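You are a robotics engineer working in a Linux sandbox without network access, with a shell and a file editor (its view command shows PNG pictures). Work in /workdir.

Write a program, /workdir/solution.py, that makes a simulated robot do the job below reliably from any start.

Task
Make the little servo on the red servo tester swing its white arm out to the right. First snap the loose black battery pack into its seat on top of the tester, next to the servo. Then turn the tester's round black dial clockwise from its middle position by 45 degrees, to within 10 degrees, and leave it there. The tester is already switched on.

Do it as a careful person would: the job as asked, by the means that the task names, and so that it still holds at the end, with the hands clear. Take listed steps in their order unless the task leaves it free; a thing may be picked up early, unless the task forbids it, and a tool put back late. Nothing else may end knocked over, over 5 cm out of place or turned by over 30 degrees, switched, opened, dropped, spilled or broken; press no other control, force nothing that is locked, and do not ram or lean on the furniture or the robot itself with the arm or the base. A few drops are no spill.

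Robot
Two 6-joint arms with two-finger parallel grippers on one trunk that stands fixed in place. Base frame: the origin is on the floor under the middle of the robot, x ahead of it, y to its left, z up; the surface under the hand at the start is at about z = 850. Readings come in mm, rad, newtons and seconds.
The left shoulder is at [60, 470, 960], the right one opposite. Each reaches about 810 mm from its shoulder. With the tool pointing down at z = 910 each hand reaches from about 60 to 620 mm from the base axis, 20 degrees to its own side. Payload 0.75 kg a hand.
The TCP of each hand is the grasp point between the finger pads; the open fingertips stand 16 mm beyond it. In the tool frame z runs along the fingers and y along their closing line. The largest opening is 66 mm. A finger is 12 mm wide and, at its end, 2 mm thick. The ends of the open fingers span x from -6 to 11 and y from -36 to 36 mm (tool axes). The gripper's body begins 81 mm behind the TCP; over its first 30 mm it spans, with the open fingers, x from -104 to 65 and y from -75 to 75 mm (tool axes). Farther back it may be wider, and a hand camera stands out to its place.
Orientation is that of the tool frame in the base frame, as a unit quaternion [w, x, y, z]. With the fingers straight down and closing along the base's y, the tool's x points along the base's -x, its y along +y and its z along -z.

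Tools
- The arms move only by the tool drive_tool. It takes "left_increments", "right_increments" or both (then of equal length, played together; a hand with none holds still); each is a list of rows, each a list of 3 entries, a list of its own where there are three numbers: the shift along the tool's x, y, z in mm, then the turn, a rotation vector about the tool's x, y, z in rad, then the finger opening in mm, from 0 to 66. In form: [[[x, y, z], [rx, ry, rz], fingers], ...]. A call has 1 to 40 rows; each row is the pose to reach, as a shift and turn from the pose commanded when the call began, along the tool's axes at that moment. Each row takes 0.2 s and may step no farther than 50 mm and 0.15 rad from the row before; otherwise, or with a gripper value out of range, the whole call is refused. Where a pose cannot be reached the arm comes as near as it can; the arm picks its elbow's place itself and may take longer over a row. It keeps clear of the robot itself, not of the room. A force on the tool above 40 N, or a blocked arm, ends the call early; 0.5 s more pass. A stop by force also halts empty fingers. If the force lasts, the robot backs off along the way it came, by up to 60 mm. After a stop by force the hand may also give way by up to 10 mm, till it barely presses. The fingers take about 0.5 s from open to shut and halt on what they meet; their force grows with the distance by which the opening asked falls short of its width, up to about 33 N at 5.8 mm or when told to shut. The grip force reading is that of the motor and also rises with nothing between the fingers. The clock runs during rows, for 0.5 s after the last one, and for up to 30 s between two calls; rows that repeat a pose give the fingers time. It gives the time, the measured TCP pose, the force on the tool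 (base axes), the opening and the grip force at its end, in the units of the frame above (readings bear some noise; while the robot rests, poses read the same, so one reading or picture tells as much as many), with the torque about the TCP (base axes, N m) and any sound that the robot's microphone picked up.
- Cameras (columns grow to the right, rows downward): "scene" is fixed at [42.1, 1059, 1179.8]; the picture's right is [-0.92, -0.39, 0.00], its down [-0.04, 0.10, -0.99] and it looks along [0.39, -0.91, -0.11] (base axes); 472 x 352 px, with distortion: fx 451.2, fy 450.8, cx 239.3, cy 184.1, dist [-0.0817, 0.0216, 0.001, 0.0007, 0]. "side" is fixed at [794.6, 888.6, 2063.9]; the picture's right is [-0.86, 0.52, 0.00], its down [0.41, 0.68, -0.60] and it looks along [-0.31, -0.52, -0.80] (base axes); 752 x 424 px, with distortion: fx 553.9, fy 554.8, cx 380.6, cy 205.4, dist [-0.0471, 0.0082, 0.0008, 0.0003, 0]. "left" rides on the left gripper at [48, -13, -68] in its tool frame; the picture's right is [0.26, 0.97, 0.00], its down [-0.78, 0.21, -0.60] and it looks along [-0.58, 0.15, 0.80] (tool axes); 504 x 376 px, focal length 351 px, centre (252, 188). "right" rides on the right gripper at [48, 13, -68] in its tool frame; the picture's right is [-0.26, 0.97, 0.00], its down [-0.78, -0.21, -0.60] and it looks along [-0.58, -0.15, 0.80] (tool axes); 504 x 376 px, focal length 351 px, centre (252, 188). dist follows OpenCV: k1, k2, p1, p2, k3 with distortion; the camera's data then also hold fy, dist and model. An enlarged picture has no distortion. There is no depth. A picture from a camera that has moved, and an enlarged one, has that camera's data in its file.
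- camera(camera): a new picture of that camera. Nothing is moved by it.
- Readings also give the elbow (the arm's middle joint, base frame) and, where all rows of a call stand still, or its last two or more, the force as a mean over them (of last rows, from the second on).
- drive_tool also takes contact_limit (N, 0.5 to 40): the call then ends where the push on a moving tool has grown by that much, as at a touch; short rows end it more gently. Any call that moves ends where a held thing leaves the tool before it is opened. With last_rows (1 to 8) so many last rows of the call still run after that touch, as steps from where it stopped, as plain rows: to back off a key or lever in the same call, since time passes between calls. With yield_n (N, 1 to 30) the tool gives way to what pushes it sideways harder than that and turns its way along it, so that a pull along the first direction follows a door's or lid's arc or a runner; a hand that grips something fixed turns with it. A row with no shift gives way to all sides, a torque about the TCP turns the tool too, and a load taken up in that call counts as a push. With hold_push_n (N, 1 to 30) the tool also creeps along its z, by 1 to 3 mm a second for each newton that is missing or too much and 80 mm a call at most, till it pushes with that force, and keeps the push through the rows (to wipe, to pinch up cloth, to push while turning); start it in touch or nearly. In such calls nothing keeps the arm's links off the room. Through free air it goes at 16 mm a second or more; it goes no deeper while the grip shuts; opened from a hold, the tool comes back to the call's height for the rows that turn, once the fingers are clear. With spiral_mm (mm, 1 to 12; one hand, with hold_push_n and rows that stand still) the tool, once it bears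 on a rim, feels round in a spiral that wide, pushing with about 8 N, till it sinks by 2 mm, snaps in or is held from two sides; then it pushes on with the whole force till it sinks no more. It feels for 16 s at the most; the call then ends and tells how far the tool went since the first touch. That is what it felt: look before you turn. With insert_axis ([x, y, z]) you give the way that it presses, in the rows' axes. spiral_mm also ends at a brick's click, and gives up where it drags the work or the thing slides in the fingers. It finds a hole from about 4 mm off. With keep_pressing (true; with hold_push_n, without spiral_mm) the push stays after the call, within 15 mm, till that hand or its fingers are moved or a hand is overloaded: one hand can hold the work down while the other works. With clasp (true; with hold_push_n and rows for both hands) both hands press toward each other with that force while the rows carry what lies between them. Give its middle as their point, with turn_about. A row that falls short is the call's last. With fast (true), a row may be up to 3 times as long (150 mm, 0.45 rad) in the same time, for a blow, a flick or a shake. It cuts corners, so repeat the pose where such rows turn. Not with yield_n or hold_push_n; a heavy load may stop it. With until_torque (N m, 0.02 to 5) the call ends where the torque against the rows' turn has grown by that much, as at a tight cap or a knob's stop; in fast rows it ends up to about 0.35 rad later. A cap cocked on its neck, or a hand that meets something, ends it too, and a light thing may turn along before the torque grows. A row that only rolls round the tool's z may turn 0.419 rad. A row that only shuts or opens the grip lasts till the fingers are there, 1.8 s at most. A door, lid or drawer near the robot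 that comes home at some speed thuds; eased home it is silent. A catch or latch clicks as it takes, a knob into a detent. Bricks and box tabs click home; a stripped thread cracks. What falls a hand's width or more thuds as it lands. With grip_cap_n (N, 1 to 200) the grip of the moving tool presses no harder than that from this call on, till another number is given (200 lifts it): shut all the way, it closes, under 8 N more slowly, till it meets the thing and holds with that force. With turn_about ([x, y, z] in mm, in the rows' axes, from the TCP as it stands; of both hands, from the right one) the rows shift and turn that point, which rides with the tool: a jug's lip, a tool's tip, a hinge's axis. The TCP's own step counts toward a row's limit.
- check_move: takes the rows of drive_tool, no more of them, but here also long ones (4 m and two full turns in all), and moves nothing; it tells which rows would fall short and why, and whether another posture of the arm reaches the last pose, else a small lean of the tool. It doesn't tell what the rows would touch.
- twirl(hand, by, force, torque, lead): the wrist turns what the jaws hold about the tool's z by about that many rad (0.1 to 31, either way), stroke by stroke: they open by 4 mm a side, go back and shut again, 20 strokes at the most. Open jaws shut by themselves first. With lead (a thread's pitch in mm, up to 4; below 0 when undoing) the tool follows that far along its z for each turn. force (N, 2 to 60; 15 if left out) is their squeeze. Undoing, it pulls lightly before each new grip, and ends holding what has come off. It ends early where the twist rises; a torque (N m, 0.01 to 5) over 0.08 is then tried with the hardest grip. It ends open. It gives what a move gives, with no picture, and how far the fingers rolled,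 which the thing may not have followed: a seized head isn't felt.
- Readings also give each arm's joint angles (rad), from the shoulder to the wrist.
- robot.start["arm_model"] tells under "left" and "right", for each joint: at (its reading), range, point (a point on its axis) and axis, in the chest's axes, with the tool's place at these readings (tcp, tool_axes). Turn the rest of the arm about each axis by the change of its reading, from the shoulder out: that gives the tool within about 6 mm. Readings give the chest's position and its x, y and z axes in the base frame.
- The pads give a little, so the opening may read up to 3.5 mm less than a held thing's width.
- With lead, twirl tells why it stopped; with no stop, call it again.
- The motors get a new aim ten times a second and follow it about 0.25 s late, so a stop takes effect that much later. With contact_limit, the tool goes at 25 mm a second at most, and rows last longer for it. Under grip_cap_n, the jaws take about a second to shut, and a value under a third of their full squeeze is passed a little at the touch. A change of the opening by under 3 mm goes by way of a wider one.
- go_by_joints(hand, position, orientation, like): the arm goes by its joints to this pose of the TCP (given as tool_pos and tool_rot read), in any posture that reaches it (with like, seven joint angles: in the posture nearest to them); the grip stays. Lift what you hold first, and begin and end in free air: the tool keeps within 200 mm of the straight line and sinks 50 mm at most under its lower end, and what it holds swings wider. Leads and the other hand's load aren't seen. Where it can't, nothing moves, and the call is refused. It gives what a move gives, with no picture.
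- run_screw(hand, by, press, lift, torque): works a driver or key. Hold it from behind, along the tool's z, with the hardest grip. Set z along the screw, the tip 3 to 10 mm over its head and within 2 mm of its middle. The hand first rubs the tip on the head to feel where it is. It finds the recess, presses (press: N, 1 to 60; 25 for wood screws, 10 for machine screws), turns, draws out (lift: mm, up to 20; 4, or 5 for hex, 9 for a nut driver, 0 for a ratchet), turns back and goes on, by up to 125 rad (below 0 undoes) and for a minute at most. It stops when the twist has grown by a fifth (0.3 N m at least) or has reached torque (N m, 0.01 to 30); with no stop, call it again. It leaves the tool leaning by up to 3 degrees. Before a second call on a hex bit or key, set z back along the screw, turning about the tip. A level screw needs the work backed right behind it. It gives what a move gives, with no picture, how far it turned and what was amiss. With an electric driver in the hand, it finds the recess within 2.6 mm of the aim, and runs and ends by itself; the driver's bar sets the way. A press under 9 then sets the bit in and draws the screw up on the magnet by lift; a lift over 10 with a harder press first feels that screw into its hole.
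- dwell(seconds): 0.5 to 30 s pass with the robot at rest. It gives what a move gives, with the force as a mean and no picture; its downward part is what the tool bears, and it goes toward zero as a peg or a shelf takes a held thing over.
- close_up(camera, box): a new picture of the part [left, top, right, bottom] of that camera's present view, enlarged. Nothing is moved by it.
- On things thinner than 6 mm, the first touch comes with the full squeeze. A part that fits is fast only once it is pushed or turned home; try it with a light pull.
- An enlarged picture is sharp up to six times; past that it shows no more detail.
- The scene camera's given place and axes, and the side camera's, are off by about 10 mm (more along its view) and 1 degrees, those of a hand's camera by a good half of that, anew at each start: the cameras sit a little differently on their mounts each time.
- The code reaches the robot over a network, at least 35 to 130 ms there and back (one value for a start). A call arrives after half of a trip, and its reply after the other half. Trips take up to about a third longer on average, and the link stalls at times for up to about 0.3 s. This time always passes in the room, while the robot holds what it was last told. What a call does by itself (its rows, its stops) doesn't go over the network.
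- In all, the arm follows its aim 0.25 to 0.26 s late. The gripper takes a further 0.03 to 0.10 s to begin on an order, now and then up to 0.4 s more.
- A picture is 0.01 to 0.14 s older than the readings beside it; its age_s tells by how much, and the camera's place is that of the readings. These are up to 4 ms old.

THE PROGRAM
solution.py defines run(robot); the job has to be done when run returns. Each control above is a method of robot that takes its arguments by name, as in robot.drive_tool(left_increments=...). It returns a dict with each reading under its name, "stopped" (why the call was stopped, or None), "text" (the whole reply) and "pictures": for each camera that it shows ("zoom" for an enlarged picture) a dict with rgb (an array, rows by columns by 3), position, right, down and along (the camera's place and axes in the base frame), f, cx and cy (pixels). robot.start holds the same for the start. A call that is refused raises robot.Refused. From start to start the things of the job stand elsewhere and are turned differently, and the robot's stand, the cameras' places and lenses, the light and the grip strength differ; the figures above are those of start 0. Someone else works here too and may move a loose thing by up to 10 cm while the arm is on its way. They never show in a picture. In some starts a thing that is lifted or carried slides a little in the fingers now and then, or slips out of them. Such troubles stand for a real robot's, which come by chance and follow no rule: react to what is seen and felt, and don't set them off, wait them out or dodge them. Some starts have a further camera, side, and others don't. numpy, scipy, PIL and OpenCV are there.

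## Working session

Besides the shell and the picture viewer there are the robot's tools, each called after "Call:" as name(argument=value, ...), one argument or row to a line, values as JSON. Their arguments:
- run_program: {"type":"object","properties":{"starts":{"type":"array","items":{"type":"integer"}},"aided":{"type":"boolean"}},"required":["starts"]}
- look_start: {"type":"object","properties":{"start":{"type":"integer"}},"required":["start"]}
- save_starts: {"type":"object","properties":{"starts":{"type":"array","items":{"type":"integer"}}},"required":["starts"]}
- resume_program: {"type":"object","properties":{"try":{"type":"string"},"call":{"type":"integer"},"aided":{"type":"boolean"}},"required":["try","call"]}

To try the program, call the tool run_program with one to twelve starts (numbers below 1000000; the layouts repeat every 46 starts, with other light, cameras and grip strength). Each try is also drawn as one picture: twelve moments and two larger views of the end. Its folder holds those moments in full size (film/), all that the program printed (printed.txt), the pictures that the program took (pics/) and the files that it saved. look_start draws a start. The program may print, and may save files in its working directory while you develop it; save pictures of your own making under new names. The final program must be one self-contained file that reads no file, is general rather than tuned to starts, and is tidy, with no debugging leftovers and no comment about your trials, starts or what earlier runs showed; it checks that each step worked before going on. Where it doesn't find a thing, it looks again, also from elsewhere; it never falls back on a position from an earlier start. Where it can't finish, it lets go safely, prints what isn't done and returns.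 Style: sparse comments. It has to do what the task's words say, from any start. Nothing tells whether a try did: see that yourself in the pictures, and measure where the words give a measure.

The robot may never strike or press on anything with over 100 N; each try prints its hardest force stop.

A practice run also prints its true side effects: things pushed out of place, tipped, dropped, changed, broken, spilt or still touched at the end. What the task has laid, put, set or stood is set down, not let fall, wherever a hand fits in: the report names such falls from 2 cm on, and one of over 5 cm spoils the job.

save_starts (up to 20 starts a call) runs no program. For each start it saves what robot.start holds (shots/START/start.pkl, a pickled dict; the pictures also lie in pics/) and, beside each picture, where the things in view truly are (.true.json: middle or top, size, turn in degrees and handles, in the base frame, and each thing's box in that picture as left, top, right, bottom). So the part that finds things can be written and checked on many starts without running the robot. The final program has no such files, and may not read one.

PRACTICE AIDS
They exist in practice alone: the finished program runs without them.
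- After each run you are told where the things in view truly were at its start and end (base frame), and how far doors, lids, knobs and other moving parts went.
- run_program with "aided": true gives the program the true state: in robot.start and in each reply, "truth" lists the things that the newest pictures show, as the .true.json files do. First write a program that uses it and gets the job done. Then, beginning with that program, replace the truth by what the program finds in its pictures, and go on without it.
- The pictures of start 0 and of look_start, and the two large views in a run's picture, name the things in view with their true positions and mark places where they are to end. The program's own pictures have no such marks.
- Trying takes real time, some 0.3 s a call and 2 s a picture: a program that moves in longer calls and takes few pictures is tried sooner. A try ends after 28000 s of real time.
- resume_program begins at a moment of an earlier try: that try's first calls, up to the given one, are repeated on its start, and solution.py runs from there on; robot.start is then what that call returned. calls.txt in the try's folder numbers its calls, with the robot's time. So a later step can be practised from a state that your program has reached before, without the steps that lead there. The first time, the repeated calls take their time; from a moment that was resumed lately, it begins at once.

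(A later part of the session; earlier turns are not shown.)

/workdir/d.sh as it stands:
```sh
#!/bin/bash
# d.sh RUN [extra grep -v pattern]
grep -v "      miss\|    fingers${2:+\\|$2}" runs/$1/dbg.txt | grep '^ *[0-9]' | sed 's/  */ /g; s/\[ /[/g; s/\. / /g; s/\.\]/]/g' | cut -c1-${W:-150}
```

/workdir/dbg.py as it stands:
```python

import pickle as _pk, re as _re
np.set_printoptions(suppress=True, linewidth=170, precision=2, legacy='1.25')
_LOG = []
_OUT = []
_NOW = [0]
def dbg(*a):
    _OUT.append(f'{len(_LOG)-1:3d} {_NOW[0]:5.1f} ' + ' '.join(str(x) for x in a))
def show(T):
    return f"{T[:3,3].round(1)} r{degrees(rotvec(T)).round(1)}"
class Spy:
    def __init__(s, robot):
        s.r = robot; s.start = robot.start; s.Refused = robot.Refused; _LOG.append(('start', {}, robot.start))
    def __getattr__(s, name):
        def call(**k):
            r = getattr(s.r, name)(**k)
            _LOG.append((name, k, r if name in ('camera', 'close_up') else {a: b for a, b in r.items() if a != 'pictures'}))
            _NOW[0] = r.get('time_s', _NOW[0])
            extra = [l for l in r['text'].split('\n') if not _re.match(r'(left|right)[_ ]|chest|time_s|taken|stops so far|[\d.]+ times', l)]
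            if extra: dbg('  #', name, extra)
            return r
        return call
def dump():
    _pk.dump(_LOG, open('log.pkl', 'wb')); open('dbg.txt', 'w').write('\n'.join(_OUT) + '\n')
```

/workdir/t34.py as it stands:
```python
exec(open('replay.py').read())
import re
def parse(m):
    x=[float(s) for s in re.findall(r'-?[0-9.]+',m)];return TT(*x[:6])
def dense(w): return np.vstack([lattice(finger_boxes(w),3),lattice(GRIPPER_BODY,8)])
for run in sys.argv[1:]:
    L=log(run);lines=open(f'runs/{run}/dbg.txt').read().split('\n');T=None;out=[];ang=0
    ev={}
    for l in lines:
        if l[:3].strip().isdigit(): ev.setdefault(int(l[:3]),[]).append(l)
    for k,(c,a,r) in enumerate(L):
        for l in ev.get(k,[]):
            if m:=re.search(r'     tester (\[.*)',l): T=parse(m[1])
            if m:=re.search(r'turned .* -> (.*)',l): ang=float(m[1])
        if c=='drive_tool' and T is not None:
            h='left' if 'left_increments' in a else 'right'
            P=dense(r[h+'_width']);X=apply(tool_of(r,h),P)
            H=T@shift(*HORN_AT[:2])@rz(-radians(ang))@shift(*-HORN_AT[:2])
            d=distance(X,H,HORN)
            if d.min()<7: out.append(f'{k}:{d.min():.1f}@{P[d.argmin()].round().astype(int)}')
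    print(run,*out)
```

Call:
run_program(
  starts=[37,41,35,44],
  aided=false,
)

```text
start 37: the program ran to its end; ended at 303 s after 153 calls; force stops 0; side effects: none; picture: runs/035_start37/film.png
truly, at the start (base frame, mm): servo tester middle [638.0, 192.0, 884.0], turned 78.0 degrees; servo angle dial middle [653.0, 150.0, 889.0], turned to -0.0 degrees (shut -90.0, open 90.0); battery pack middle [450.0, 0.0, 865.0], turned -90.0 degrees; jumper wire middle [506.0, 278.0, 852.0], turned 50.0 degrees; servo horn middle [599.0, 172.0, 921.0], turned to -0.0 degrees (shut -92.0, open 92.0); practice board middle [570.0, 340.0, 858.0], turned -86.0 degrees; servo tester switch middle [667.0, 192.0, 882.0], turned to 12.0 degrees (shut -12.0, open 12.0)
truly, at the end (base frame, mm): servo tester middle [631.0, 192.0, 884.0], turned 80.0 degrees; servo angle dial middle [648.0, 150.0, 889.0], turned to 44.0 degrees (shut -90.0, open 90.0); alcohol dispenser dish middle [550.0, 550.0, 950.0], slid to -0.0 (shut 0.0, open 7.0); flux brush middle [538.0, 475.0, 866.0], turned -32.0 degrees; alcohol dispenser middle [550.0, 550.0, 894.0], turned -90.0 degrees; jumper wire middle [529.0, 401.0, 852.0], turned -55.0 degrees; jumper wire middle [506.0, 278.0, 852.0], turned 50.0 degrees; jumper wire middle [569.0, 429.0, 852.0], turned -15.0 degrees; practice board middle [570.0, 340.0, 858.0], turned -86.0 degrees; three-way terminal block middle [628.0, 365.0, 857.0], turned -62.0 degrees
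truly, parts that move: servo angle dial turns from -90 (shut) to 90 (open) degrees: -0 at the start, -0.2 to 44 on the way, 44 at the end; servo horn turns from -92 (shut) to 92 (open) degrees: -0 at the start, -0 to 43.7 on the way, 43.7 at the end; servo tester switch turns from -12 (shut) to 12 (open) degrees: 12 at the start, 12 to 12 on the way, 12 at the end; alcohol dispenser dish slides from 0 (shut) to 7 (open) mm: -0 at the start, -0 to -0 on the way, -0 at the end; sweep button slides from 0 (shut) to 3 (open) mm: -0 at the start, -0 to -0 on the way, -0 at the end; gears drawer slides from 0 (shut) to 118 (open) mm: 0 at the start, 0 to 0 on the way, 0 at the end; fifth-lowest-row third-from-left drawer slides from 0 (shut) to 118 (open) mm: 0 at the start, 0 to 0 on the way, 0 at the end; terminals drawer slides from 0 (shut) to 118 (open) mm: 0 at the start, 0 to 0 on the way, 0 at the end
Done.

start 41: the program ran to its end; ended at 241 s after 121 calls; force stops 0; side effects: none; picture: runs/035_start41/film.png
truly, at the start (base frame, mm): servo tester middle [587.0, -102.0, 884.0], turned 84.0 degrees; servo angle dial middle [607.0, -142.0, 889.0], turned to -0.0 degrees (shut -90.0, open 90.0); battery pack middle [450.0, -200.0, 865.0], turned -90.0 degrees; jumper wire middle [506.0, 78.0, 852.0], turned 50.0 degrees; servo horn middle [551.0, -126.0, 921.0], turned to -0.0 degrees (shut -92.0, open 92.0); jumper wire middle [528.0, 202.0, 852.0], turned -55.0 degrees; practice board middle [570.0, 140.0, 858.0], turned -86.0 degrees; sweep button middle [619.0, -63.0, 883.0], slid to -0.0 (shut 0.0, open 3.0); flux brush middle [538.0, 275.0, 866.0], turned -32.0 degrees; servo tester switch middle [615.0, -99.0, 882.0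], turned to 12.0 degrees (shut -12.0, open 12.0); jumper wire middle [569.0, 229.0, 852.0], turned -15.0 degrees; three-way terminal block middle [628.0, 165.0, 857.0], turned -62.0 degrees; alcohol dispenser dish middle [550.0, 350.0, 950.0], slid to -0.0 (shut 0.0, open 7.0); alcohol dispenser middle [550.0, 350.0, 894.0], turned -90.0 degrees
truly, at the end (base frame, mm): servo tester middle [586.0, -106.0, 884.0], turned 76.0 degrees; servo angle dial middle [601.0, -149.0, 889.0], turned to 46.2 degrees (shut -90.0, open 90.0); alcohol dispenser dish middle [550.0, 350.0, 950.0], slid to -0.0 (shut 0.0, open 7.0); alcohol dispenser middle [550.0, 350.0, 894.0], turned -90.0 degrees; vise crank middle [540.0, 583.0, 886.0], turned to 0.0 degrees (shut 0.0, open 3960.0); printed block middle [555.0, 472.0, 863.0], turned -66.0 degrees; flux brush middle [538.0, 275.0, 866.0], turned -32.0 degrees; vise jaw middle [630.0, 585.0, 885.0], slid to 0.0 (shut 0.0, open 44.0)
truly, parts that move: servo angle dial turns from -90 (shut) to 90 (open) degrees: -0 at the start, -0.1 to 46.2 on the way, 46.2 at the end; servo horn turns from -92 (shut) to 92 (open) degrees: -0 at the start, -0 to 45.9 on the way, 45.9 at the end; sweep button slides from 0 (shut) to 3 (open) mm: -0 at the start, -0 to -0 on the way, -0 at the end; servo tester switch turns from -12 (shut) to 12 (open) degrees: 12 at the start, 12 to 12 on the way, 12 at the end; alcohol dispenser dish slides from 0 (shut) to 7 (open) mm: -0 at the start, -0 to -0 on the way, -0 at the end; vise crank turns from 0 (shut) to 3960 (open) degrees: 0 at the start, 0 to 0 on the way, 0 at the end; vise jaw slides from 0 (shut) to 44 (open) mm: 0 at the start, 0 to 0 on the way, 0 at the end
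Done.

start 35: the program ran to its end; ended at 355 s after 171 calls; force stops 0; side effects: none; picture: runs/035_start35/film.png
truly, at the start (base frame, mm): servo tester middle [644.0, 176.0, 884.0], turned 90.0 degrees; servo angle dial middle [668.0, 138.0, 889.0], turned to -0.0 degrees (shut -90.0, open 90.0); battery pack middle [450.0, 0.0, 865.0], turned -90.0 degrees; jumper wire middle [506.0, 278.0, 852.0], turned 50.0 degrees; servo horn middle [610.0, 148.0, 921.0], turned to -0.0 degrees (shut -92.0, open 92.0); practice board middle [570.0, 340.0, 858.0], turned -86.0 degrees; jumper wire middle [528.0, 402.0, 852.0], turned -55.0 degrees; flux brush middle [538.0, 475.0, 866.0], turned -32.0 degrees; jumper wire middle [569.0, 429.0, 852.0], turned -15.0 degrees; sweep button middle [672.0, 218.0, 883.0], slid to -0.0 (shut 0.0, open 3.0); servo tester switch middle [672.0, 182.0, 882.0], turned to 12.0 degrees (shut -12.0, open 12.0); three-way terminal block middle [628.0, 365.0, 857.0], turned -62.0 degrees
truly, at the end (base frame, mm): servo tester middle [634.0, 173.0, 884.0], turned 96.0 degrees; servo angle dial middle [662.0, 138.0, 889.0], turned to 48.0 degrees (shut -90.0, open 90.0); alcohol dispenser dish middle [550.0, 550.0, 950.0], slid to -0.0 (shut 0.0, open 7.0); flux brush middle [538.0, 475.0, 866.0], turned -32.0 degrees; alcohol dispenser middle [550.0, 550.0, 894.0], turned -90.0 degrees; jumper wire middle [528.0, 402.0, 852.0], turned -55.0 degrees; jumper wire middle [506.0, 278.0, 852.0], turned 50.0 degrees; jumper wire middle [569.0, 429.0, 852.0], turned -15.0 degrees; practice board middle [570.0, 340.0, 858.0], turned -86.0 degrees; printed block middle [555.0, 672.0, 863.0], turned -66.0 degrees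; three-way terminal block middle [628.0, 365.0, 857.0], turned -62.0 degrees
truly, parts that move: servo angle dial turns from -90 (shut) to 90 (open) degrees: -0 at the start, -0 to 48 on the way, 48 at the end; servo horn turns from -92 (shut) to 92 (open) degrees: -0 at the start, -0 to 47.8 on the way, 47.8 at the end; sweep button slides from 0 (shut) to 3 (open) mm: -0 at the start, -0 to -0 on the way, -0 at the end; servo tester switch turns from -12 (shut) to 12 (open) degrees: 12 at the start, 12 to 12 on the way, 12 at the end; alcohol dispenser dish slides from 0 (shut) to 7 (open) mm: -0 at the start, -0 to -0 on the way, -0 at the end; gears drawer slides from 0 (shut) to 118 (open) mm: 0 at the start, 0 to 0 on the way, 0 at the end; terminals drawer slides from 0 (shut) to 118 (open) mm: 0 at the start, 0 to 0 on the way, 0 at the end; soldering station switch turns from -12 (shut) to 12 (open) degrees: -12 at the start, -12 to -12 on the way, -12 at the end
Setback: stopped in row 7 (left hand): the held thing left the tool; the comman
Done.

start 44: the program ran to its end; ended at 455 s after 168 calls; force stops 1, the hardest at 40 N; side effects: none; picture: runs/035_start44/film.png
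truly, at the start (base frame, mm): servo tester middle [684.0, 153.0, 884.0], turned -163.0 degrees; servo angle dial middle [713.0, 187.0, 889.0], turned to -0.0 degrees (shut -90.0, open 90.0); battery pack middle [500.0, -50.0, 865.0], turned -90.0 degrees; jumper wire middle [556.0, 228.0, 852.0], turned 50.0 degrees; sweep button middle [636.0, 168.0, 883.0], slid to -0.0 (shut 0.0, open 3.0); practice board middle [620.0, 290.0, 858.0], turned -86.0 degrees; jumper wire middle [579.0, 351.0, 852.0], turned -55.0 degrees; servo tester switch middle [670.0, 178.0, 882.0], turned to 12.0 degrees (shut -12.0, open 12.0); flux brush middle [588.0, 425.0, 866.0], turned -32.0 degrees; jumper wire middle [619.0, 379.0, 852.0], turned -15.0 degrees; servo horn middle [721.0, 129.0, 921.0], turned to -0.0 degrees (shut -92.0, open 92.0)
truly, at the end (base frame, mm): servo tester middle [676.0, 162.0, 884.0], turned -157.0 degrees; servo angle dial middle [702.0, 199.0, 889.0], turned to 47.0 degrees (shut -90.0, open 90.0); alcohol dispenser dish middle [600.0, 500.0, 950.0], slid to -0.0 (shut 0.0, open 7.0); alcohol dispenser middle [600.0, 500.0, 894.0], turned -90.0 degrees; flux brush middle [588.0, 425.0, 866.0], turned -32.0 degrees; jumper wire middle [579.0, 351.0, 852.0], turned -55.0 degrees; jumper wire middle [619.0, 379.0, 852.0], turned -15.0 degrees
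truly, parts that move: servo angle dial turns from -90 (shut) to 90 (open) degrees: -0 at the start, -0.8 to 47 on the way, 47 at the end; sweep button slides from 0 (shut) to 3 (open) mm: -0 at the start, -0 to -0 on the way, -0 at the end; servo tester switch turns from -12 (shut) to 12 (open) degrees: 12 at the start, 12 to 12 on the way, 12 at the end; servo horn turns from -92 (shut) to 92 (open) degrees: -0 at the start, -0.5 to 46.6 on the way, 46.6 at the end; alcohol dispenser dish slides from 0 (shut) to 7 (open) mm: -0 at the start, -0 to -0 on the way, -0 at the end; bottom-row far-left drawer slides from 0 (shut) to 118 (open) mm: 0 at the start, 0 to 0 on the way, 0 at the end; boards drawer slides from 0 (shut) to 118 (open) mm: 0 at the start, 0 to 0 on the way, 0 at the end; third-lowest-row centre-left drawer slides from 0 (shut) to 118 (open) mm: 0 at the start, 0 to 0 on the way, 0 at the end
Setback: the left hand finds no grip within reach
Done.
```

```bash
cd /workdir && for r in 035_start37 035_start41 035_start35 035_start44; do echo "== $r"; W=125 ./d.sh $r | grep "peck\|TROUBLE\|SLIDE\|dragged\|gripped\|slid\|stopped\|pop\|SHORT\|turned" | cut -d' ' -f1,3- | sed 's/ r\[[^]]*\] -> / -> /' | cut -c1-90 | uniq -f1 | tr '\n' '|'; echo; done; python3 t34.py 035_start37 035_start41 035_start35 035_start44
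```

```text
== 035_start37
 22.8 dragged [0 0 0] r[0 0 -0]| 63.5 gripped 47.7 33.3 off [0.1 0.7 0.8] r[0.2 -0 0.1]| 90.8 dragged [-0 0 0] r[0 0 -0]| 127.0 gripped 43.4 32.9 off [0.6 -1.3 -0.8] r[0.1 -0.1 0.2]| 150.6 peck [0 0] [-0.7 0.6 5 ] -> [-0.9 0.7 -0.9] r[0.6 0.3 0.5] True| 158.8 dragged [-0 0 0] r[0 -0 -0]| 158.8 SLIDE ('left', 115) [-2.2 29.9 -0 ] r[0 -0 -28]| 175.6 gripped servo 56.9 19.0| 179.0 slid [-0.1 -0.4 1.5] r[0.3 -0.1 -0.6]| 187.9 dragged [-9.2 34.5 0 ] r[-0 -0 -25.6]| 209.6 gripped dial 23.7 10.0 off [3.7 1.5 -0.3] r[0.4 0.6 0.2]| 211.8 turned -19 -> 20.0|100 dragged [-13.4 37.7 0 ] r[0 -0 -28]|110 gripped dial 22.7 9.5 off [4.3 1.6 0.5] r[0.1 1 0.4]|111 turned -19 -> 37.6|117 dragged [-12.2 37.8 0 ] r[0 0 -27.9]|127 gripped dial 23.5 10.4 off [4.2 1.7 -0.1] r[0.2 0.8 -0.1]|128 turned -10 -> 46.6|134 dragged [-11.5 37.2 0 ] r[0 0 -27.5]|136 SLIDE ('left', 74) [12.7 -23.9 0 ] r[-0 -0 27.5]|143 gripped servo 56.2 19.9|144 slid [-4.3 -0.2 5.7] r[-0.1 -1 -0.5]|149 dragged [-8 7.3 0 ] r[0 -0 0.6]|
== 035_start41
 23.8 dragged [-0 0 0] r[0 -0 -0]| 53.0 gripped 47.4 32.0 off [-1.2 0.4 0.9] r[0.4 0.1 -0.1]| 79.1 dragged [-0 0 0] r[-0 -0 -0]| 111.7 gripped 42.8 31.7 off [0.8 -0.5 0.5] r[-0 -0.3 -0.1]| 126.7 peck [0 0] [1.9 0.1 3.1] -> [2.2 -0.3 2.7] r[0 0.4 0.1] False| 135.9 peck [-0.4 0 ] [-1.2 1.2 2.1] -> [-0.3 1.5 -0.4] r[0.5 0.1 0 ] True| 145.5 dragged [-0 0 0] r[-0 -0 -0]| 145.5 SLIDE ('right', 34) [0 -0 -0] r[0 0 -7]| 167.2 gripped servo 20.2 18.6| 168.9 slid [-1.2 0.9 -0.8] r[-0.3 -0.4 -0.6]| 178.4 dragged [-1.6 -0.7 0 ] r[0 -0 -7.5]| 192.8 gripped dial 23.6 10.4 off [0.4 0.2 1.7] r[-0.1 0.1 -0.1]| 195.6 turned -29 -> 28.5|100 dragged [-2.8 -1 0 ] r[0 -0 -8.2]|110 gripped dial 22.6 9.9 off [1.8 1.3 0.7] r[-0.2 0.2 -0.3]|111 turned -16 -> 46.3|117 dragged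 [-2.3 -1 0 ] r[0 -0 -7.6]|
== 035_start35
 24.3 dragged [0 0 0] r[-0 -0 0]| 43.3 gripped 43.5 32.5 off [-0.2 -0.2 0.8] r[-0.1 0.2 -0.1]| 84.4 dragged [0 0 0] r[-0 -0 0]| 121.6 gripped 43.2 32.9 off [0.5 -0 -1.1] r[-0.2 0.2 0.1]| 145.2 peck [0 0] [-0.1 0.4 6 ] -> [0.1 1.1 3 ] r[0.2 -0.3 0.1] False| 154.8 peck [0.8 -1.6] [0.2 -0.8 4.3] -> [0.7 -0.2 2.7] r[0.4 0.1 0 ] False| 164.2 peck [2 1.2] [2.4 0.1 5.9] -> [2.9 0.7 3.2] r[0.3 0.1 0.2] False| 173.8 peck [-2.4 -0.4] [-1.4 -0.3 6.1] -> [-1.2 0.6 -0.5] r[0.8 -0.1 0.5] True| 182.8 dragged [-0 0 0] r[-0 -0 0]| 182.8 SLIDE ('left', 466) [1.6 40 0 ] r[0 0 28]| 200.4 gripped servo 43.7 18.8| 207.8 slid [0.3 0.2 3.6] r[-0.1 0.3 0.2]| 216.8 dragged [2.2 35.5 0 ] r[0 0 27.2]|110 gripped dial 23.3 9.9 off [-0.6 -0.3 0.6] r[0.1 -0.2 -0.3]|111 turned -29 -> 29.0|117 dragged [3.3 36.2 0 ] r[0 0 29.2]|127 gripped dial 23.1 9.7 off [1.1 1.3 1.3] r[-0.1 0 0.4]|128 turned -20 -> 46.3|134 dragged [3.5 36.6 0 ] r[0 -0 29.5]|136 SLIDE ('left', 75) [-3.5 -5 0 ] r[-0 0 -9.8]|144 gripped servo 56.3 18.5|145 # drive_tool ['stopped in row 7 (left hand): the held thing left the tool; the command|146 TROUBLE Trouble('stopped in row 7 (left hand): the held thing left the tool; the comma|152 dragged [-0.6 38.2 0 ] r[-0 -0 35.3]|154 SLIDE ('left', 76) [-21.6 -31.6 0 ] r[0 0 -35.3]|161 gripped servo 57.2 19.9|162 slid [0.7 3.2 -2.1] r[-0.1 0.1 -0.9]|167 dragged [-3.1 9.2 0 ] r[0 -0 5.9]|
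== 035_start44
 22.7 dragged [0 -0 -0] r[-0 0 -0]| 27.8 SLIDE ('left', 207) [9.5 -3.2 0 ] r[-0 0 7]| 55.1 gripped servo 56.3 18.8| 57.2 slid [0.1 -0.7 0.2] r[0.1 -0.2 0.1]| 81.5 dragged [4.4 -14.6 -0 ] r[-0 -0 -2.7]| 105.6 gripped 47.6 33.2 off [-0.2 -0.3 -1 ] r[0.4 -0.1 0.2]| 124.7 dragged [3.9 -11.9 -0 ] r[-0 -0 -3.3]| 148.2 TROUBLE OutOfReach('the left hand finds no grip within reach')| 166.0 dragged [3.6 -11.7 -0 ] r[-0 -0 -3.3]| 171.5 SLIDE ('left', 207) [2.8 -0.8 0 ] r[0 0 10.3]| 198.1 gripped servo 57.4 19.9| 200.2 slid [-1 0.4 1.5] r[0.1 -0 0.3]| 223.2 dragged [6.9 -13.4 -0 ] r[-0 -0 6]|103 gripped 42.9 33.2 off [-1.5 1.6 0.2] r[0.1 0.1 0.1]|111 # drive_tool ['stopped in row 5 (left hand): the force on the tool passed its limit at|114 peck [0 0] [0.3 -0.3 4.9] -> [0.4 -0.3 -0.7] r[-1 -0.4 0.2] True|122 dragged [6.4 -14.9 -0 ] r[-0 -0 6.2]|134 gripped dial 23.4 10.0 off [1 0.8 1.2] r[-0 0.3 0.2]|135 turned -29 -> 28.9|143 dragged [7.7 -14.6 -0 ] r[-0 -0 5.7]|155 gripped dial 23.0 10.5 off [3.3 0.6 0.7] r[0 0.4 0.4]|156 turned -19 -> 46.6|164 dragged [7.1 -13.8 -0 ] r[-0 -0 5.2]|
035_start37 63:2.2@[ -7  57 -35] 76:6.2@[ -9 -28 -19] 93:5.0@[-27 -12 -35] 94:4.2@[-27  15 -35] 95:4.4@[-27  15 -35] 96:5.0@[-27  19 -35] 110:6.2@[-27 -11 -37] 111:4.2@[-27  11 -35] 112:5.1@[-27  11 -35] 113:6.4@[-27  19 -35] 127:5.6@[-27 -12 -35] 128:6.1@[-27  12 -35] 129:6.2@[-27  12 -35]
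035_start41 62:3.7@[  5  57 -35] 75:4.7@[ 15 -25   3] 76:3.7@[ 15 -10   3] 77:-0.8@[ 15 -21   3] 78:-0.8@[ 15 -21   3] 79:2.8@[ 15 -25   3] 88:6.4@[ 11 -38  16] 96:3.0@[ 12 -37 -14] 105:3.5@[ 11 -37  16] 113:3.5@[ 15 -37 -14]
035_start35 76:2.4@[-10  57 -35] 88:5.4@[-10  57 -35] 91:6.5@[  1  44 -24] 92:6.2@[ 10  44 -24] 95:2.7@[ 13  53 -24] 105:4.2@[-4 38 16] 109:1.4@[ 10  41 -24] 126:0.8@[  4  41 -24] 127:6.7@[ 10  34 -24] 130:4.6@[ 21  41 -24] 144:4.9@[-18 -28 -16] 145:6.6@[-18 -22 -19] 147:5.1@[-18 -21 -19] 161:2.7@[-15 -29 -16]
035_start44 19:6.2@[13 33 10] 20:2.5@[13 28  8] 21:3.0@[13 24 10] 22:3.0@[13 24 10] 75:6.0@[13 29 10] 76:2.4@[13 29  5] 77:2.5@[13 29  5] 78:5.4@[13 33 10]
```

```bash
cd /workdir; ls; wc -l src/*; cat build.py; ls runs 2>/dev/null | tail -20
```

```text
build.py
carry.pkl
d.sh
dbg.py
ed.py
exp.py
exp_drop.py
exp_moved.py
exp_push.py
exp_snap.py
exp_twist.py
fake.py
forces.py
k.sh
kin.py
lags.py
lib.py
mk.py
mkset.py
mont.py
old
past.pkl
pics
pm.py
replay.py
runs
shots
sightings.pkl
solution.py
src
start0
t1.py
t10.py
t11.py
t12.py
t13.py
t14.py
t15.py
t16.py
t16o.py
t17.py
t18.py
t19.py
t2.py
t20.py
t21.py
t22.py
t23.py
t24.py
t25.py
t26.py
t27.py
t28.py
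t29.py
t3.py
t30.py
t31.py
t32.py
t33.py
t34.py
t35.py
t36.py
t37.py
t38.py
t39.py
t4.py
t40.py
t41.py
t42.py
t43.py
t44.py
t5.py
t50.py
t51.py
t52.py
t53.py
t54.py
t55.py
t56.py
t57.py
t58.py
t59.py
t6.py
t7.py
t8.py
t9.py
tab.py
v
vis0.py
  166 src/p1_geom.py
   37 src/p2_shapes.py
  441 src/p3_vis.py
  218 src/p4_plan.py
  212 src/p5_arm.py
  531 src/p6_job.py
 1605 total
import sys,re
parts=[open(f'src/{n}.py').read() for n in ('p1_geom','p2_shapes','p3_vis','p4_plan','p5_arm','p6_job')]
code='\n'.join(parts)
if 'final' in sys.argv:
    code='\n'.join(l for l in code.split('\n') if not l.strip().startswith('dbg('))
    code=re.sub(r'\n{4,}','\n\n\n',code)
else:
    code=code.replace('\ndef run(robot):','\ndef run_job(robot):')+open('dbg.py').read()+(open(sys.argv[1]).read() if len(sys.argv)>1 else '')+'''
def run(robot):
    try: run_job(Spy(robot))
    except Exception:
        import traceback; dbg(traceback.format_exc()); print('CRASH', traceback.format_exc()[-300:])
    dump()
'''
open('solution.py','w').write(code)
032_start36
032_start37
032_start38
032_start39
032_start40
032_start41
032_start42
032_start43
032_start44
032_start45
033_start38
033_start41
033_start45
034_start37
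034_start38
034_start41
035_start35
035_start37
035_start41
035_start44
```

```bash
cd /workdir; python3 build.py final; grep -n "dbg\|show(" solution.py; awk 'length>120' solution.py; wc -l solution.py; sed -n 1,430p solution.py
```

```text
1580 solution.py
"""Snap the battery pack onto the servo tester, then turn the tester's dial 45 degrees clockwise.

Poses are 4x4 matrices in mm. The tester's frame lies in the middle of its top face and the pack's in its
centre, both with the print upright. The readings are off by an amount that changes with the arm's posture,
so each thing is measured anew by the camera of the hand that is about to touch it.
"""
import itertools
import re
from contextlib import suppress
from functools import lru_cache, partial

import cv2
import numpy as np
from numpy import cos, degrees, inf, pi, radians, sin
from numpy.linalg import inv, norm
from scipy.spatial.transform import Rotation


class Trouble(Exception):
    pass


class OutOfReach(Trouble):
    pass


class NoPlan(Trouble):
    pass


# ---------------------------------------------------------------- geometry

def rotation(axis, angle):
    T = np.tile(np.eye(4), np.shape(angle) + (1, 1))
    i, j = (axis + 1) % 3, (axis + 2) % 3
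    T[..., i, i] = T[..., j, j] = cos(angle)
    T[..., j, i], T[..., i, j] = sin(angle), -sin(angle)
    return T


rx, ry, rz = (partial(rotation, axis) for axis in range(3))


def shift(x=0, y=0, z=0):
    p = np.stack(np.broadcast_arrays(x, y, z), -1)
    T = np.tile(np.eye(4), p.shape[:-1] + (1, 1))
    T[..., :3, 3] = p
    return T


def pose(R, p):
    T = shift(*p)
    T[:3, :3] = R
    return T


def apply(T, X):
    """Points X in the frame that T is given in; many poses give a set of points each."""
    offset = T[..., None, :3, 3] if T.ndim > 2 and np.ndim(X) > 1 else T[..., :3, 3]
    return np.asarray(X, float) @ np.swapaxes(T[..., :3, :3], -1, -2) + offset


def rotvec(T):
    return Rotation.from_matrix(T[:3, :3]).as_rotvec()


def moved(T, x):
    return T @ pose(Rotation.from_rotvec(x[:3]).as_matrix(), x[3:])


def between(A, B, shares):
    D = inv(A) @ B
    return np.array([moved(A, np.r_[rotvec(D), D[:3, 3]] * t) for t in shares])


def apart(A, B):
    return norm(A[:3, 3] - B[:3, 3]), norm(rotvec(inv(A) @ B))


def yaw(T):
    return np.arctan2(T[1, 0] - T[0, 1], T[0, 0] + T[1, 1])


def tilt(T):
    return np.arccos(np.clip(T[2, 2], -1, 1))


def slant_of(T):
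    """The rotation vector that would bring T level."""
    return np.cross(T[:3, 2], [0, 0, 1]) / np.sinc(tilt(T) / pi)


def turn_about(pivot, vector):
    return moved(shift(*pivot), np.r_[vector, 0, 0, 0]) @ shift(*-pivot)


def wrap(a):
    return (a + pi) % (2 * pi) - pi


def product(*ranges):
    return [a.ravel() for a in np.meshgrid(*ranges, indexing="ij")]


def grid(x0, x1, y0, y1, step, z=0.):
    return np.stack(np.meshgrid(np.arange(x0, x1 + 1e-6, step), np.arange(y0, y1 + 1e-6, step), [z]), -1)[:, :, 0]


def lattice(boxes, step):
    """Points that fill the boxes (x0, x1, y0, y1, z0, z1)."""
    return np.vstack([np.transpose(product(*[np.linspace(a, b, int((b - a) / step) + 2) for a, b in box]))
                      for box in np.reshape(boxes, (-1, 3, 2))])


def distance(X, T, boxes):
    """From the points X to the nearest box of a thing at T; negative inside."""
    X = apply(inv(T), X)
    gaps = [np.maximum(box[:, 0] - X, X - box[:, 1]) for box in np.reshape(boxes, (-1, 3, 2))]
    return np.min([norm(np.maximum(g, 0), axis=-1) + np.minimum(g.max(-1), 0) for g in gaps], 0)


# ---------------------------------------------------------------- kinematics

SIDE = {"left": -1, "right": 1}
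SHOULDER = {"left": np.array([60, 470, 960.]), "right": np.array([60, -470, 960.])}
UPPER, UPPER_BEND, FORE, TOOL = np.hypot(59.55, 300), np.arctan2(59.55, 300), 300., 200.
REACH = 602.
LOW = np.array([-3., -1.7, .3, -2.6, .2, -3.035])
HIGH = np.array([3., 1.19, 3., 2.6, 2.15, 3.035])


def forward(hand, q):
    s, q = SIDE[hand], np.moveaxis(q, -1, 0)
    elbow = shift(*SHOULDER[hand]) @ rz(s * q[0]) @ ry(q[1] + UPPER_BEND) @ shift(z=UPPER)
    wrist = elbow @ ry(q[2] - UPPER_BEND - pi / 2) @ shift(FORE)
    return wrist @ rx(s * q[3]) @ ry(q[4]) @ rx(s * q[5]) @ ry(pi / 2) @ shift(z=TOOL)


def wrist_offset(hand, T):
    return apply(T, [0, 0, -TOOL]) - SHOULDER[hand]


def joints(hand, T):
    x, y, z = np.moveaxis(wrist_offset(hand, T), -1, 0)
    c = np.clip((x * x + y * y + z * z - UPPER ** 2 - FORE ** 2) / (2 * UPPER * FORE), -1, 1)
    bend, waist, s = np.arccos(c), np.arctan2(y, x), SIDE[hand]
    upper = np.arctan2(np.hypot(x, y), z) - np.arctan2(FORE * sin(bend), UPPER + FORE * c)
    M = ry(pi / 2 - upper - bend) @ rz(-waist) @ T @ ry(-pi / 2)
    return np.stack([s * waist, upper - UPPER_BEND, bend + UPPER_BEND, s * np.arctan2(M[..., 1, 0], -M[..., 2, 0]),
                     np.arccos(np.clip(M[..., 0, 0], -1, 1)), s * np.arctan2(M[..., 0, 1], M[..., 0, 2])], -1)


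def spare_reach(hand, T):
    return REACH - norm(wrist_offset(hand, T), axis=-1)


def reachable(hand, T):
    """Apart from the narrow gap in the last joint's range."""
    q = joints(hand, T)
    return (spare_reach(hand, T) > 0) & ((q > LOW) & (q < HIGH))[..., :5].all(-1)


def leaning(heading, lean):
    """Tool whose fingers lean from straight down toward heading, on the side that its camera is on."""
    return rz(heading) @ ry(-lean) @ rx(pi)


# ---------------------------------------------------------------- shapes

TABLE, TESTER_TOP = 850., 880.
PACK_BOX = (-22, 22, -24, 24, -15, 15)
FLAT_BOX, STANDING_BOX = (-23, 23, -23, 23, -15, 15), (-15, 15, -23, 23, -23, 23)
SEATED = shift(38, 26, 15)
DIAL_AT, DIAL_TOP, HORN_AT = np.array([-38., -24, 0]), 18., np.array([-28., 26, 42])
CASE = [(-68, 68, -55, 55, -30, 0)]
SERVO = [(-58, -18, 16, 36, 0, 37), (-65, -11, 16, 36, 23, 29)]
# The horn is given room to spare, since only the servo may move it.
HORN, SWUNG_HORN = [(-36, -20, 22, 54, 38, 45), (-32, -24, 18, 57, 38, 45)], [(-24, -2, 27, 56, 38, 45)]
DIAL = [(-50, -26, -36, -12, 0, 18)]
SWITCH, BUTTON, SEAT = [(-3, 15, -42, -14, 0, 8)], [(34, 50, -36, -20, 0, 7)], [(14, 62, 0, 52, 0, 1)]
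TESTER_BOXES = CASE + SERVO + HORN + DIAL + SWITCH + BUTTON

OPEN = 66.
CAMERA_AT = {"left": np.array([47.6, -12.7, -68.1]), "right": np.array([47.6, 12.7, -68.1])}
CAMERA_ALONG = {"left": np.array([-.577, .153, .802]), "right": np.array([-.577, -.153, .802])}
FINGER_LEVELS = np.array([16, 10, 3, -5, -14, -24, -35, -47, -60, -75])
FINGER_SECTIONS = np.transpose([np.interp(-FINGER_LEVELS, [-16, 47, 60], size)
                                for size in ([-2, -27, -24], [9, 28, 24], [2.5, 27, 32])] + [FINGER_LEVELS])
GRIPPER_BODY = [(-28, 28, -75, 75, -110, -75), (-35, 30, -35, 35, -220, -110), (44, 63, -24, 24, -95, -70),
                (-104, -92, -28, 28, -100, -83), (-114, -75, -28, 28, -135, -103), (-75, -35, -28, 28, -135, -105)]


def finger_boxes(width):
    return [(x0, x1, *sorted((s * width / 2, s * (width / 2 + thick))), z0, z1)
            for (x0, x1, thick, z0), z1 in zip(FINGER_SECTIONS[1:], FINGER_LEVELS) for s in (-1, 1)]


@lru_cache
def gripper_points(width):
    fingers = [(x, s * (width / 2 + y), z) for x0, x1, thick, z in FINGER_SECTIONS
               for x in np.linspace(x0, x1, 3) for y in (0, thick) for s in (-1, 1)]
    return np.vstack([fingers, lattice(GRIPPER_BODY[:2], 38), lattice(GRIPPER_BODY[2:], 28)])


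# ---------------------------------------------------------------- pictures

class View:
    """A picture, the pose of its camera and what may hide things in it, as (pose, boxes)."""

    def __init__(self, picture, at, blockers):
        self.at, self.blockers = at, list(blockers)
        self.focal, self.centre = picture["f"], np.array([picture["cx"], picture["cy"]]) - .5
        self.rgb = balanced(np.asarray(picture["rgb"], np.float32))
        self.size = np.array(self.rgb.shape[1::-1])
        r, g, b = self.rgb.transpose(2, 0, 1).copy()
        self.layers = {"red": r, "green": g, "redness": r - (g + b) / 2, "yellowness": g - b}

    def move(self, C):
        self.at, self.blockers = C @ self.at, [(C @ at, boxes) for at, boxes in self.blockers]

    def project(self, X, T=np.eye(4)):
        Y = apply(inv(self.at) @ T, X)
        return Y[..., :2] / np.maximum(Y[..., 2:], 1) * self.focal + self.centre

    def shows(self, X, T=np.eye(4), border=2, also=()):
        uv, X = self.project(X, T), apply(T, X)
        ok = ((uv > border) & (uv < self.size - 1 - border)).all(-1)
        for at, boxes in [*self.blockers, *also]:
            ok[ok] = ~hidden(apply(inv(at), X[ok]), apply(inv(at), self.at[:3, 3]), boxes)
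        return ok


def balanced(rgb):
    """The picture without its colour cast, which shows in the light and nearly grey parts."""
    pixels = rgb[::3, ::3].reshape(-1, 3) + 1
    pixels = pixels[(pixels.max(1) < 250) & (pixels.min(1) > .55 * pixels.max(1))]
    if len(pixels) < 100:
        return rgb
    pixels = pixels[pixels[:, 1] >= np.percentile(pixels[:, 1], 60)]
    return rgb / np.median(pixels / pixels[:, 1:2], 0)


def camera_pose(picture, position):
    u, _, v = np.linalg.svd(np.c_[picture["right"], picture["down"], picture["along"]])
    return pose(u @ v, position)


def sample(image, uv):
    flat = np.clip(uv, -9, 9000).astype(np.float32).reshape(len(uv), -1, 2)
    out = cv2.remap(image, flat, None, cv2.INTER_LINEAR, borderMode=cv2.BORDER_REPLICATE)
    return out.reshape(uv.shape[:-1] + image.shape[2:])


def blur(image, sigma):
    return cv2.GaussianBlur(np.asarray(image, np.float32), None, sigma)


def hidden(X, eye, boxes):
    """Points whose line of sight passes through one of the boxes."""
    out = np.zeros(X.shape[:-1], bool)
    ray = eye - X + 1e-9
    for box in np.reshape(boxes, (-1, 3, 2)):
        a, b = (box[:, 0] - X) / ray, (box[:, 1] - X) / ray
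        enter, leave = np.minimum(a, b).max(-1), np.maximum(a, b).min(-1)
        out |= (np.maximum(enter, 0) < leave) & (enter < 1)
    return out


def rectangle(x0, x1, y0, y1, step):
    """Points along its sides, away from the corners, and their outward normals."""
    corners = np.array([[x0, y0], [x1, y0], [x1, y1], [x0, y1], [x0, y0]], float)
    points, normals = [], []
    for a, b in zip(corners, corners[1:]):
        length = norm(b - a)
        n = max(1, int(.75 * length / step))
        points += [(a + b) / 2 + (b - a) / length * step * (k - (n - 1) / 2) for k in range(n)]
        normals += [np.array([b[1] - a[1], a[0] - b[0]]) / length] * n
    return np.array(points), np.array(normals)


def circle(x, y, r, step=1.5):
    a = np.linspace(0, 2 * pi, max(8, int(2 * pi * r / step)), endpoint=False)
    normals = np.c_[cos(a), sin(a)]
    return normals * r + [x, y], normals


class Outlines:
    """Edges of upright parts: (kind, outline, [(height, inset), ...], farthest search in mm)."""

    def __init__(self, parts, solids):
        rings = max(len(part[2]) for part in parts)
        self.points = np.vstack([
            np.stack([np.c_[p - n * inset, np.full(len(p), z)] for z, inset in (profile * rings)[:rings]], 1)
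            for _, (p, n), profile, _ in parts])
        self.normals = np.vstack([np.c_[n, np.zeros(len(n))] for _, (_, n), _, _ in parts])
        self.kinds = np.array([kind for kind, (p, _), _, _ in parts for _ in p])
        self.limits = np.array([limit for _, (p, _), _, limit in parts for _ in p])
        self.solids = solids


EDGE_KINDS = {"dark": ("red", -1, .25), "light": ("green", 1, .2), "red": ("redness", 1, .45),
              "yellow": ("yellowness", 1, .35)}


def find_edges(model, view, T, reach):
    """For each visible edge point: the point, its normal in the picture, the edge's place along it, found."""
    eye = apply(inv(T), view.at[:3, 3])
    along = np.cross([0, 0, 1], model.normals)
    outward = np.cross(along, model.points[:, 0] - eye)
    outward *= np.sign((outward * model.normals).sum(1, keepdims=True))
    X = model.points[np.arange(len(along)), np.einsum("nkj,nj->nk", model.points, outward).argmax(1)]
    seen = view.shows(X, T, 6, [(T, model.solids)])
    if seen.sum() < 6:
        return None
    X, along, kinds, limits = X[seen], along[seen], model.kinds[seen], model.limits[seen]
    uv = view.project(X, T)
    along = view.project(X + along, T) - uv
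    normal = np.c_[along[:, 1], -along[:, 0]] / norm(along, axis=1, keepdims=True)
    scale = ((view.project(X + model.normals[seen], T) - uv) * normal).sum(1)
    normal *= np.sign(scale)[:, None]
    s = np.arange(-np.ceil(reach) - 3, np.ceil(reach) + 3.1, .5)
    lines = (uv[:, None, None] + normal[:, None, None] * s[:, None]
             + along[:, None, None] * np.linspace(-.45, .45, 4)[:, None, None])
    s = s[4:-4]
    offset, found = np.zeros(len(X)), np.zeros(len(X), bool)
    for kind in set(kinds):
        layer, sign, contrast = EDGE_KINDS[kind]
        mine = kinds == kind
        profile = cv2.GaussianBlur(sample(view.layers[layer], lines[mine]).mean(1) * sign, (7, 1), 1.2)
        slope, inner, outer = (profile[:, :-2] - profile[:, 2:])[:, 3:-3], profile[:, :-8], profile[:, 8:]
        step = (inner - outer) / (abs(inner) + abs(outer) + 4)
        limit = np.clip(limits[mine] * abs(scale[mine]), 1.5, reach)[:, None]
        peak = np.pad((slope[:, 1:-1] >= slope[:, :-2]) & (slope[:, 1:-1] > slope[:, 2:]), ((0, 0), (1, 1)))
        peak &= (abs(s) <= limit) & (step > .6 * contrast) & (inner - outer > 3)
        score = peak * np.minimum(step, 2 * contrast) * (1 - .4 * (s / limit) ** 2)
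        row, k = np.arange(len(score)), np.clip(score.argmax(1), 1, len(s) - 2)
        a, b, c = slope[row, k - 1], slope[row, k], slope[row, k + 1]
        offset[mine] = s[k] + .25 * np.clip((a - c) / np.minimum(a - 2 * b + c, -1e-6), -1, 1)
        found[mine] = score[row, k] > 0
    return X, normal, (uv * normal).sum(1) + offset, found


def fit_edges(model, view, guess, reaches, trust=(0,) * 6):
    """Pose that lays the model's edges on the picture's, and for each edge point in view whether it fits."""
    T, nudges = guess, np.diag([1e-4] * 3 + [1e-2] * 3)
    for reach in reaches:
        if (edges := find_edges(model, view, T, reach)) is None:
            return guess, np.zeros(1, bool)
        X, normal, at, found = edges

        def misses(T):
            return (view.project(X, T) * normal).sum(1) - at

        for share in (.5, .35, .25):
            r, D = misses(T), inv(guess) @ T
            J = np.stack([(misses(moved(T, d)) - r) / d.sum() for d in nudges], 1)
            w = found / (1 + (r / max(reach * share, .4)) ** 2) ** 2
            damping = np.diag(np.add([30 * reach ** 2] * 3 + [.01] * 3, trust))
            pull = J.T @ (w * r) + trust * np.r_[rotvec(D), D[:3, 3]]
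            T = moved(T, -np.linalg.solve(J.T @ (J * w[:, None]) + damping, pull))
    return T, found & (abs(misses(T)) < .8)


# ---------------------------------------------------------------- seeing the tester

CELL = 4.
GROUND = grid(240, 860, -640, 640, CELL, TABLE)
FLAT = [(0, 0)]
SEAT_PARTS = [("dark", rectangle(14, 62, 0, 52, 2), FLAT, 99),
              ("light", rectangle(45.3, 50.7, 15.7, 18.3, 1.2), FLAT, 3),
              ("light", rectangle(25, 31, 14.7, 16.05, 2.2), FLAT, 2),
              ("light", rectangle(27.3, 28.7, 12.4, 18.4, 2.2), FLAT, 2),
              *[("yellow", circle(x, 26, 4.45), [(0, 0), (.5, 0)], 3) for x in (28, 48)]]
OTHER_PARTS = [("dark", rectangle(-3, 15, -42, -14, 2), FLAT, 99),
               ("dark", circle(*DIAL_AT[:2], 13.5, 2), [(0, 0), (2, 0), (DIAL_TOP, 2.2)], 99),
               ("dark", circle(-3.6, 44, 4.6, 2.5), FLAT, 99),
               ("red", rectangle(-67.6, 67.6, -54.7, 54.7, 4), [(-24.3, 0), (-3.5, 0), (0, 3.5)], 99),
               ("yellow", circle(42, -28, 7.8), [(0, 0), (5.6, 0), (6.6, 1)], 99),
               ("light", circle(*HORN_AT[:2], 5.5), [(39.3, 0), (42.3, 0)], 4),
               *[("light", circle(x, y, 2.1), [(.3, 0)], 3) for x, y in ((-62, -49), (62, -49), (-62, 49))]]
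SOLIDS = [(-58, -18, 16, 36, 0, 36), (-65, -11, 16, 36, 24, 28), (-46, -30, -32, -16, 0, 17), (1, 11, -38, -18, 0, 6)]
BARE_TESTER = Outlines(SEAT_PARTS + OTHER_PARTS, SOLIDS)
LOADED_TESTER = Outlines(OTHER_PARTS, SOLIDS + [(15, 61, 1, 51, 0, 30)])


@lru_cache
def tester_pattern(turn):
    X = apply(rz(-turn), grid(-104, 104, -104, 104, CELL))
    outside, dark = distance(X, np.eye(4), CASE), distance(X, np.eye(4), SEAT + SERVO + DIAL + SWITCH) <= 0
    return np.where(outside > 0, -outside / 25 * (outside < 20), np.where(dark, -1.5, 1)).astype(np.float32)


def redness(view, X, T=np.eye(4)):
    r, g, _ = np.moveaxis(sample(view.rgb, view.project(X, T)), -1, 0)
    return np.clip(((r - g) / (r + g + 10) - .25) * 8, -1, 1)


def search_tester(view, model, near=None):
    """The tester's pose, anywhere in the view or close to the pose near; or None."""
    X = GROUND + [0, 0, TESTER_TOP - TABLE]
    red = view.shows(X) * redness(view, X)
    turns = radians(np.arange(0, 360, 7.5))
    scores = np.array([cv2.filter2D(red, -1, tester_pattern(turn), borderType=cv2.BORDER_CONSTANT) for turn in turns])
    scores = (scores * (blur(red > 0, 8) > .2)).reshape(len(turns), -1)
    X, best = X.reshape(-1, 3), scores.max(1)
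    if near is None:
        peaks = [k for k in np.argsort(-best) if best[k] >= max(best[k - 1], best[k + 1 - len(best)], 1)]
        guesses = [shift(*X[scores[k].argmax()]) @ rz(turns[k]) for k in peaks[:5]]
    else:
        scores = np.where(norm(X - near[:3, 3], axis=1) < 45, scores, -inf)
        guesses = [near] + [shift(*X[scores[k].argmax()]) @ rz(turns[k])
                            for k in np.argsort(abs(wrap(turns - yaw(near))))[:3]]
    if not guesses:
        return None
    T, _ = max((fit_edges(model, view, T, (16, 12, 9, 6, 4, 2, 2)) for T in guesses),
               key=lambda fit: fit[1].mean() * fit[1].sum())
    T, fits = fit_edges(model, view, T, (6, 4, 2, 2))
    sure = fits.mean() > .42 and fits.sum() > 60 or near is not None and fits.mean() > .55 and fits.sum() > 25
    return T if sure and tilt(T) < .33 else None


def red_case_at(view, tester):
    """Whether the picture is red where the case's top should show, and not red around it."""
    X, here = grid(-130, 130, -130, 130, 4).reshape(-1, 3), np.eye(4)
    parts = SEAT + SERVO + DIAL + SWITCH + BUTTON
    top = X[(distance(X - [0, 0, 10], here, CASE) < -5) & (distance(X, here, parts) > 5)]
    for points, hiding, wanted in ((top, SOLIDS, (.5, 1)), (X - [0, 0, 30], [(-76, 76, -63, 63, -30, 0)], (0, .08))):
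        seen = view.shows(points, tester, also=[(tester, hiding)])
        if seen.sum() > 10 and not wanted[0] <= np.mean(redness(view, points, tester)[seen] > 0) <= wanted[1]:
            return False
```

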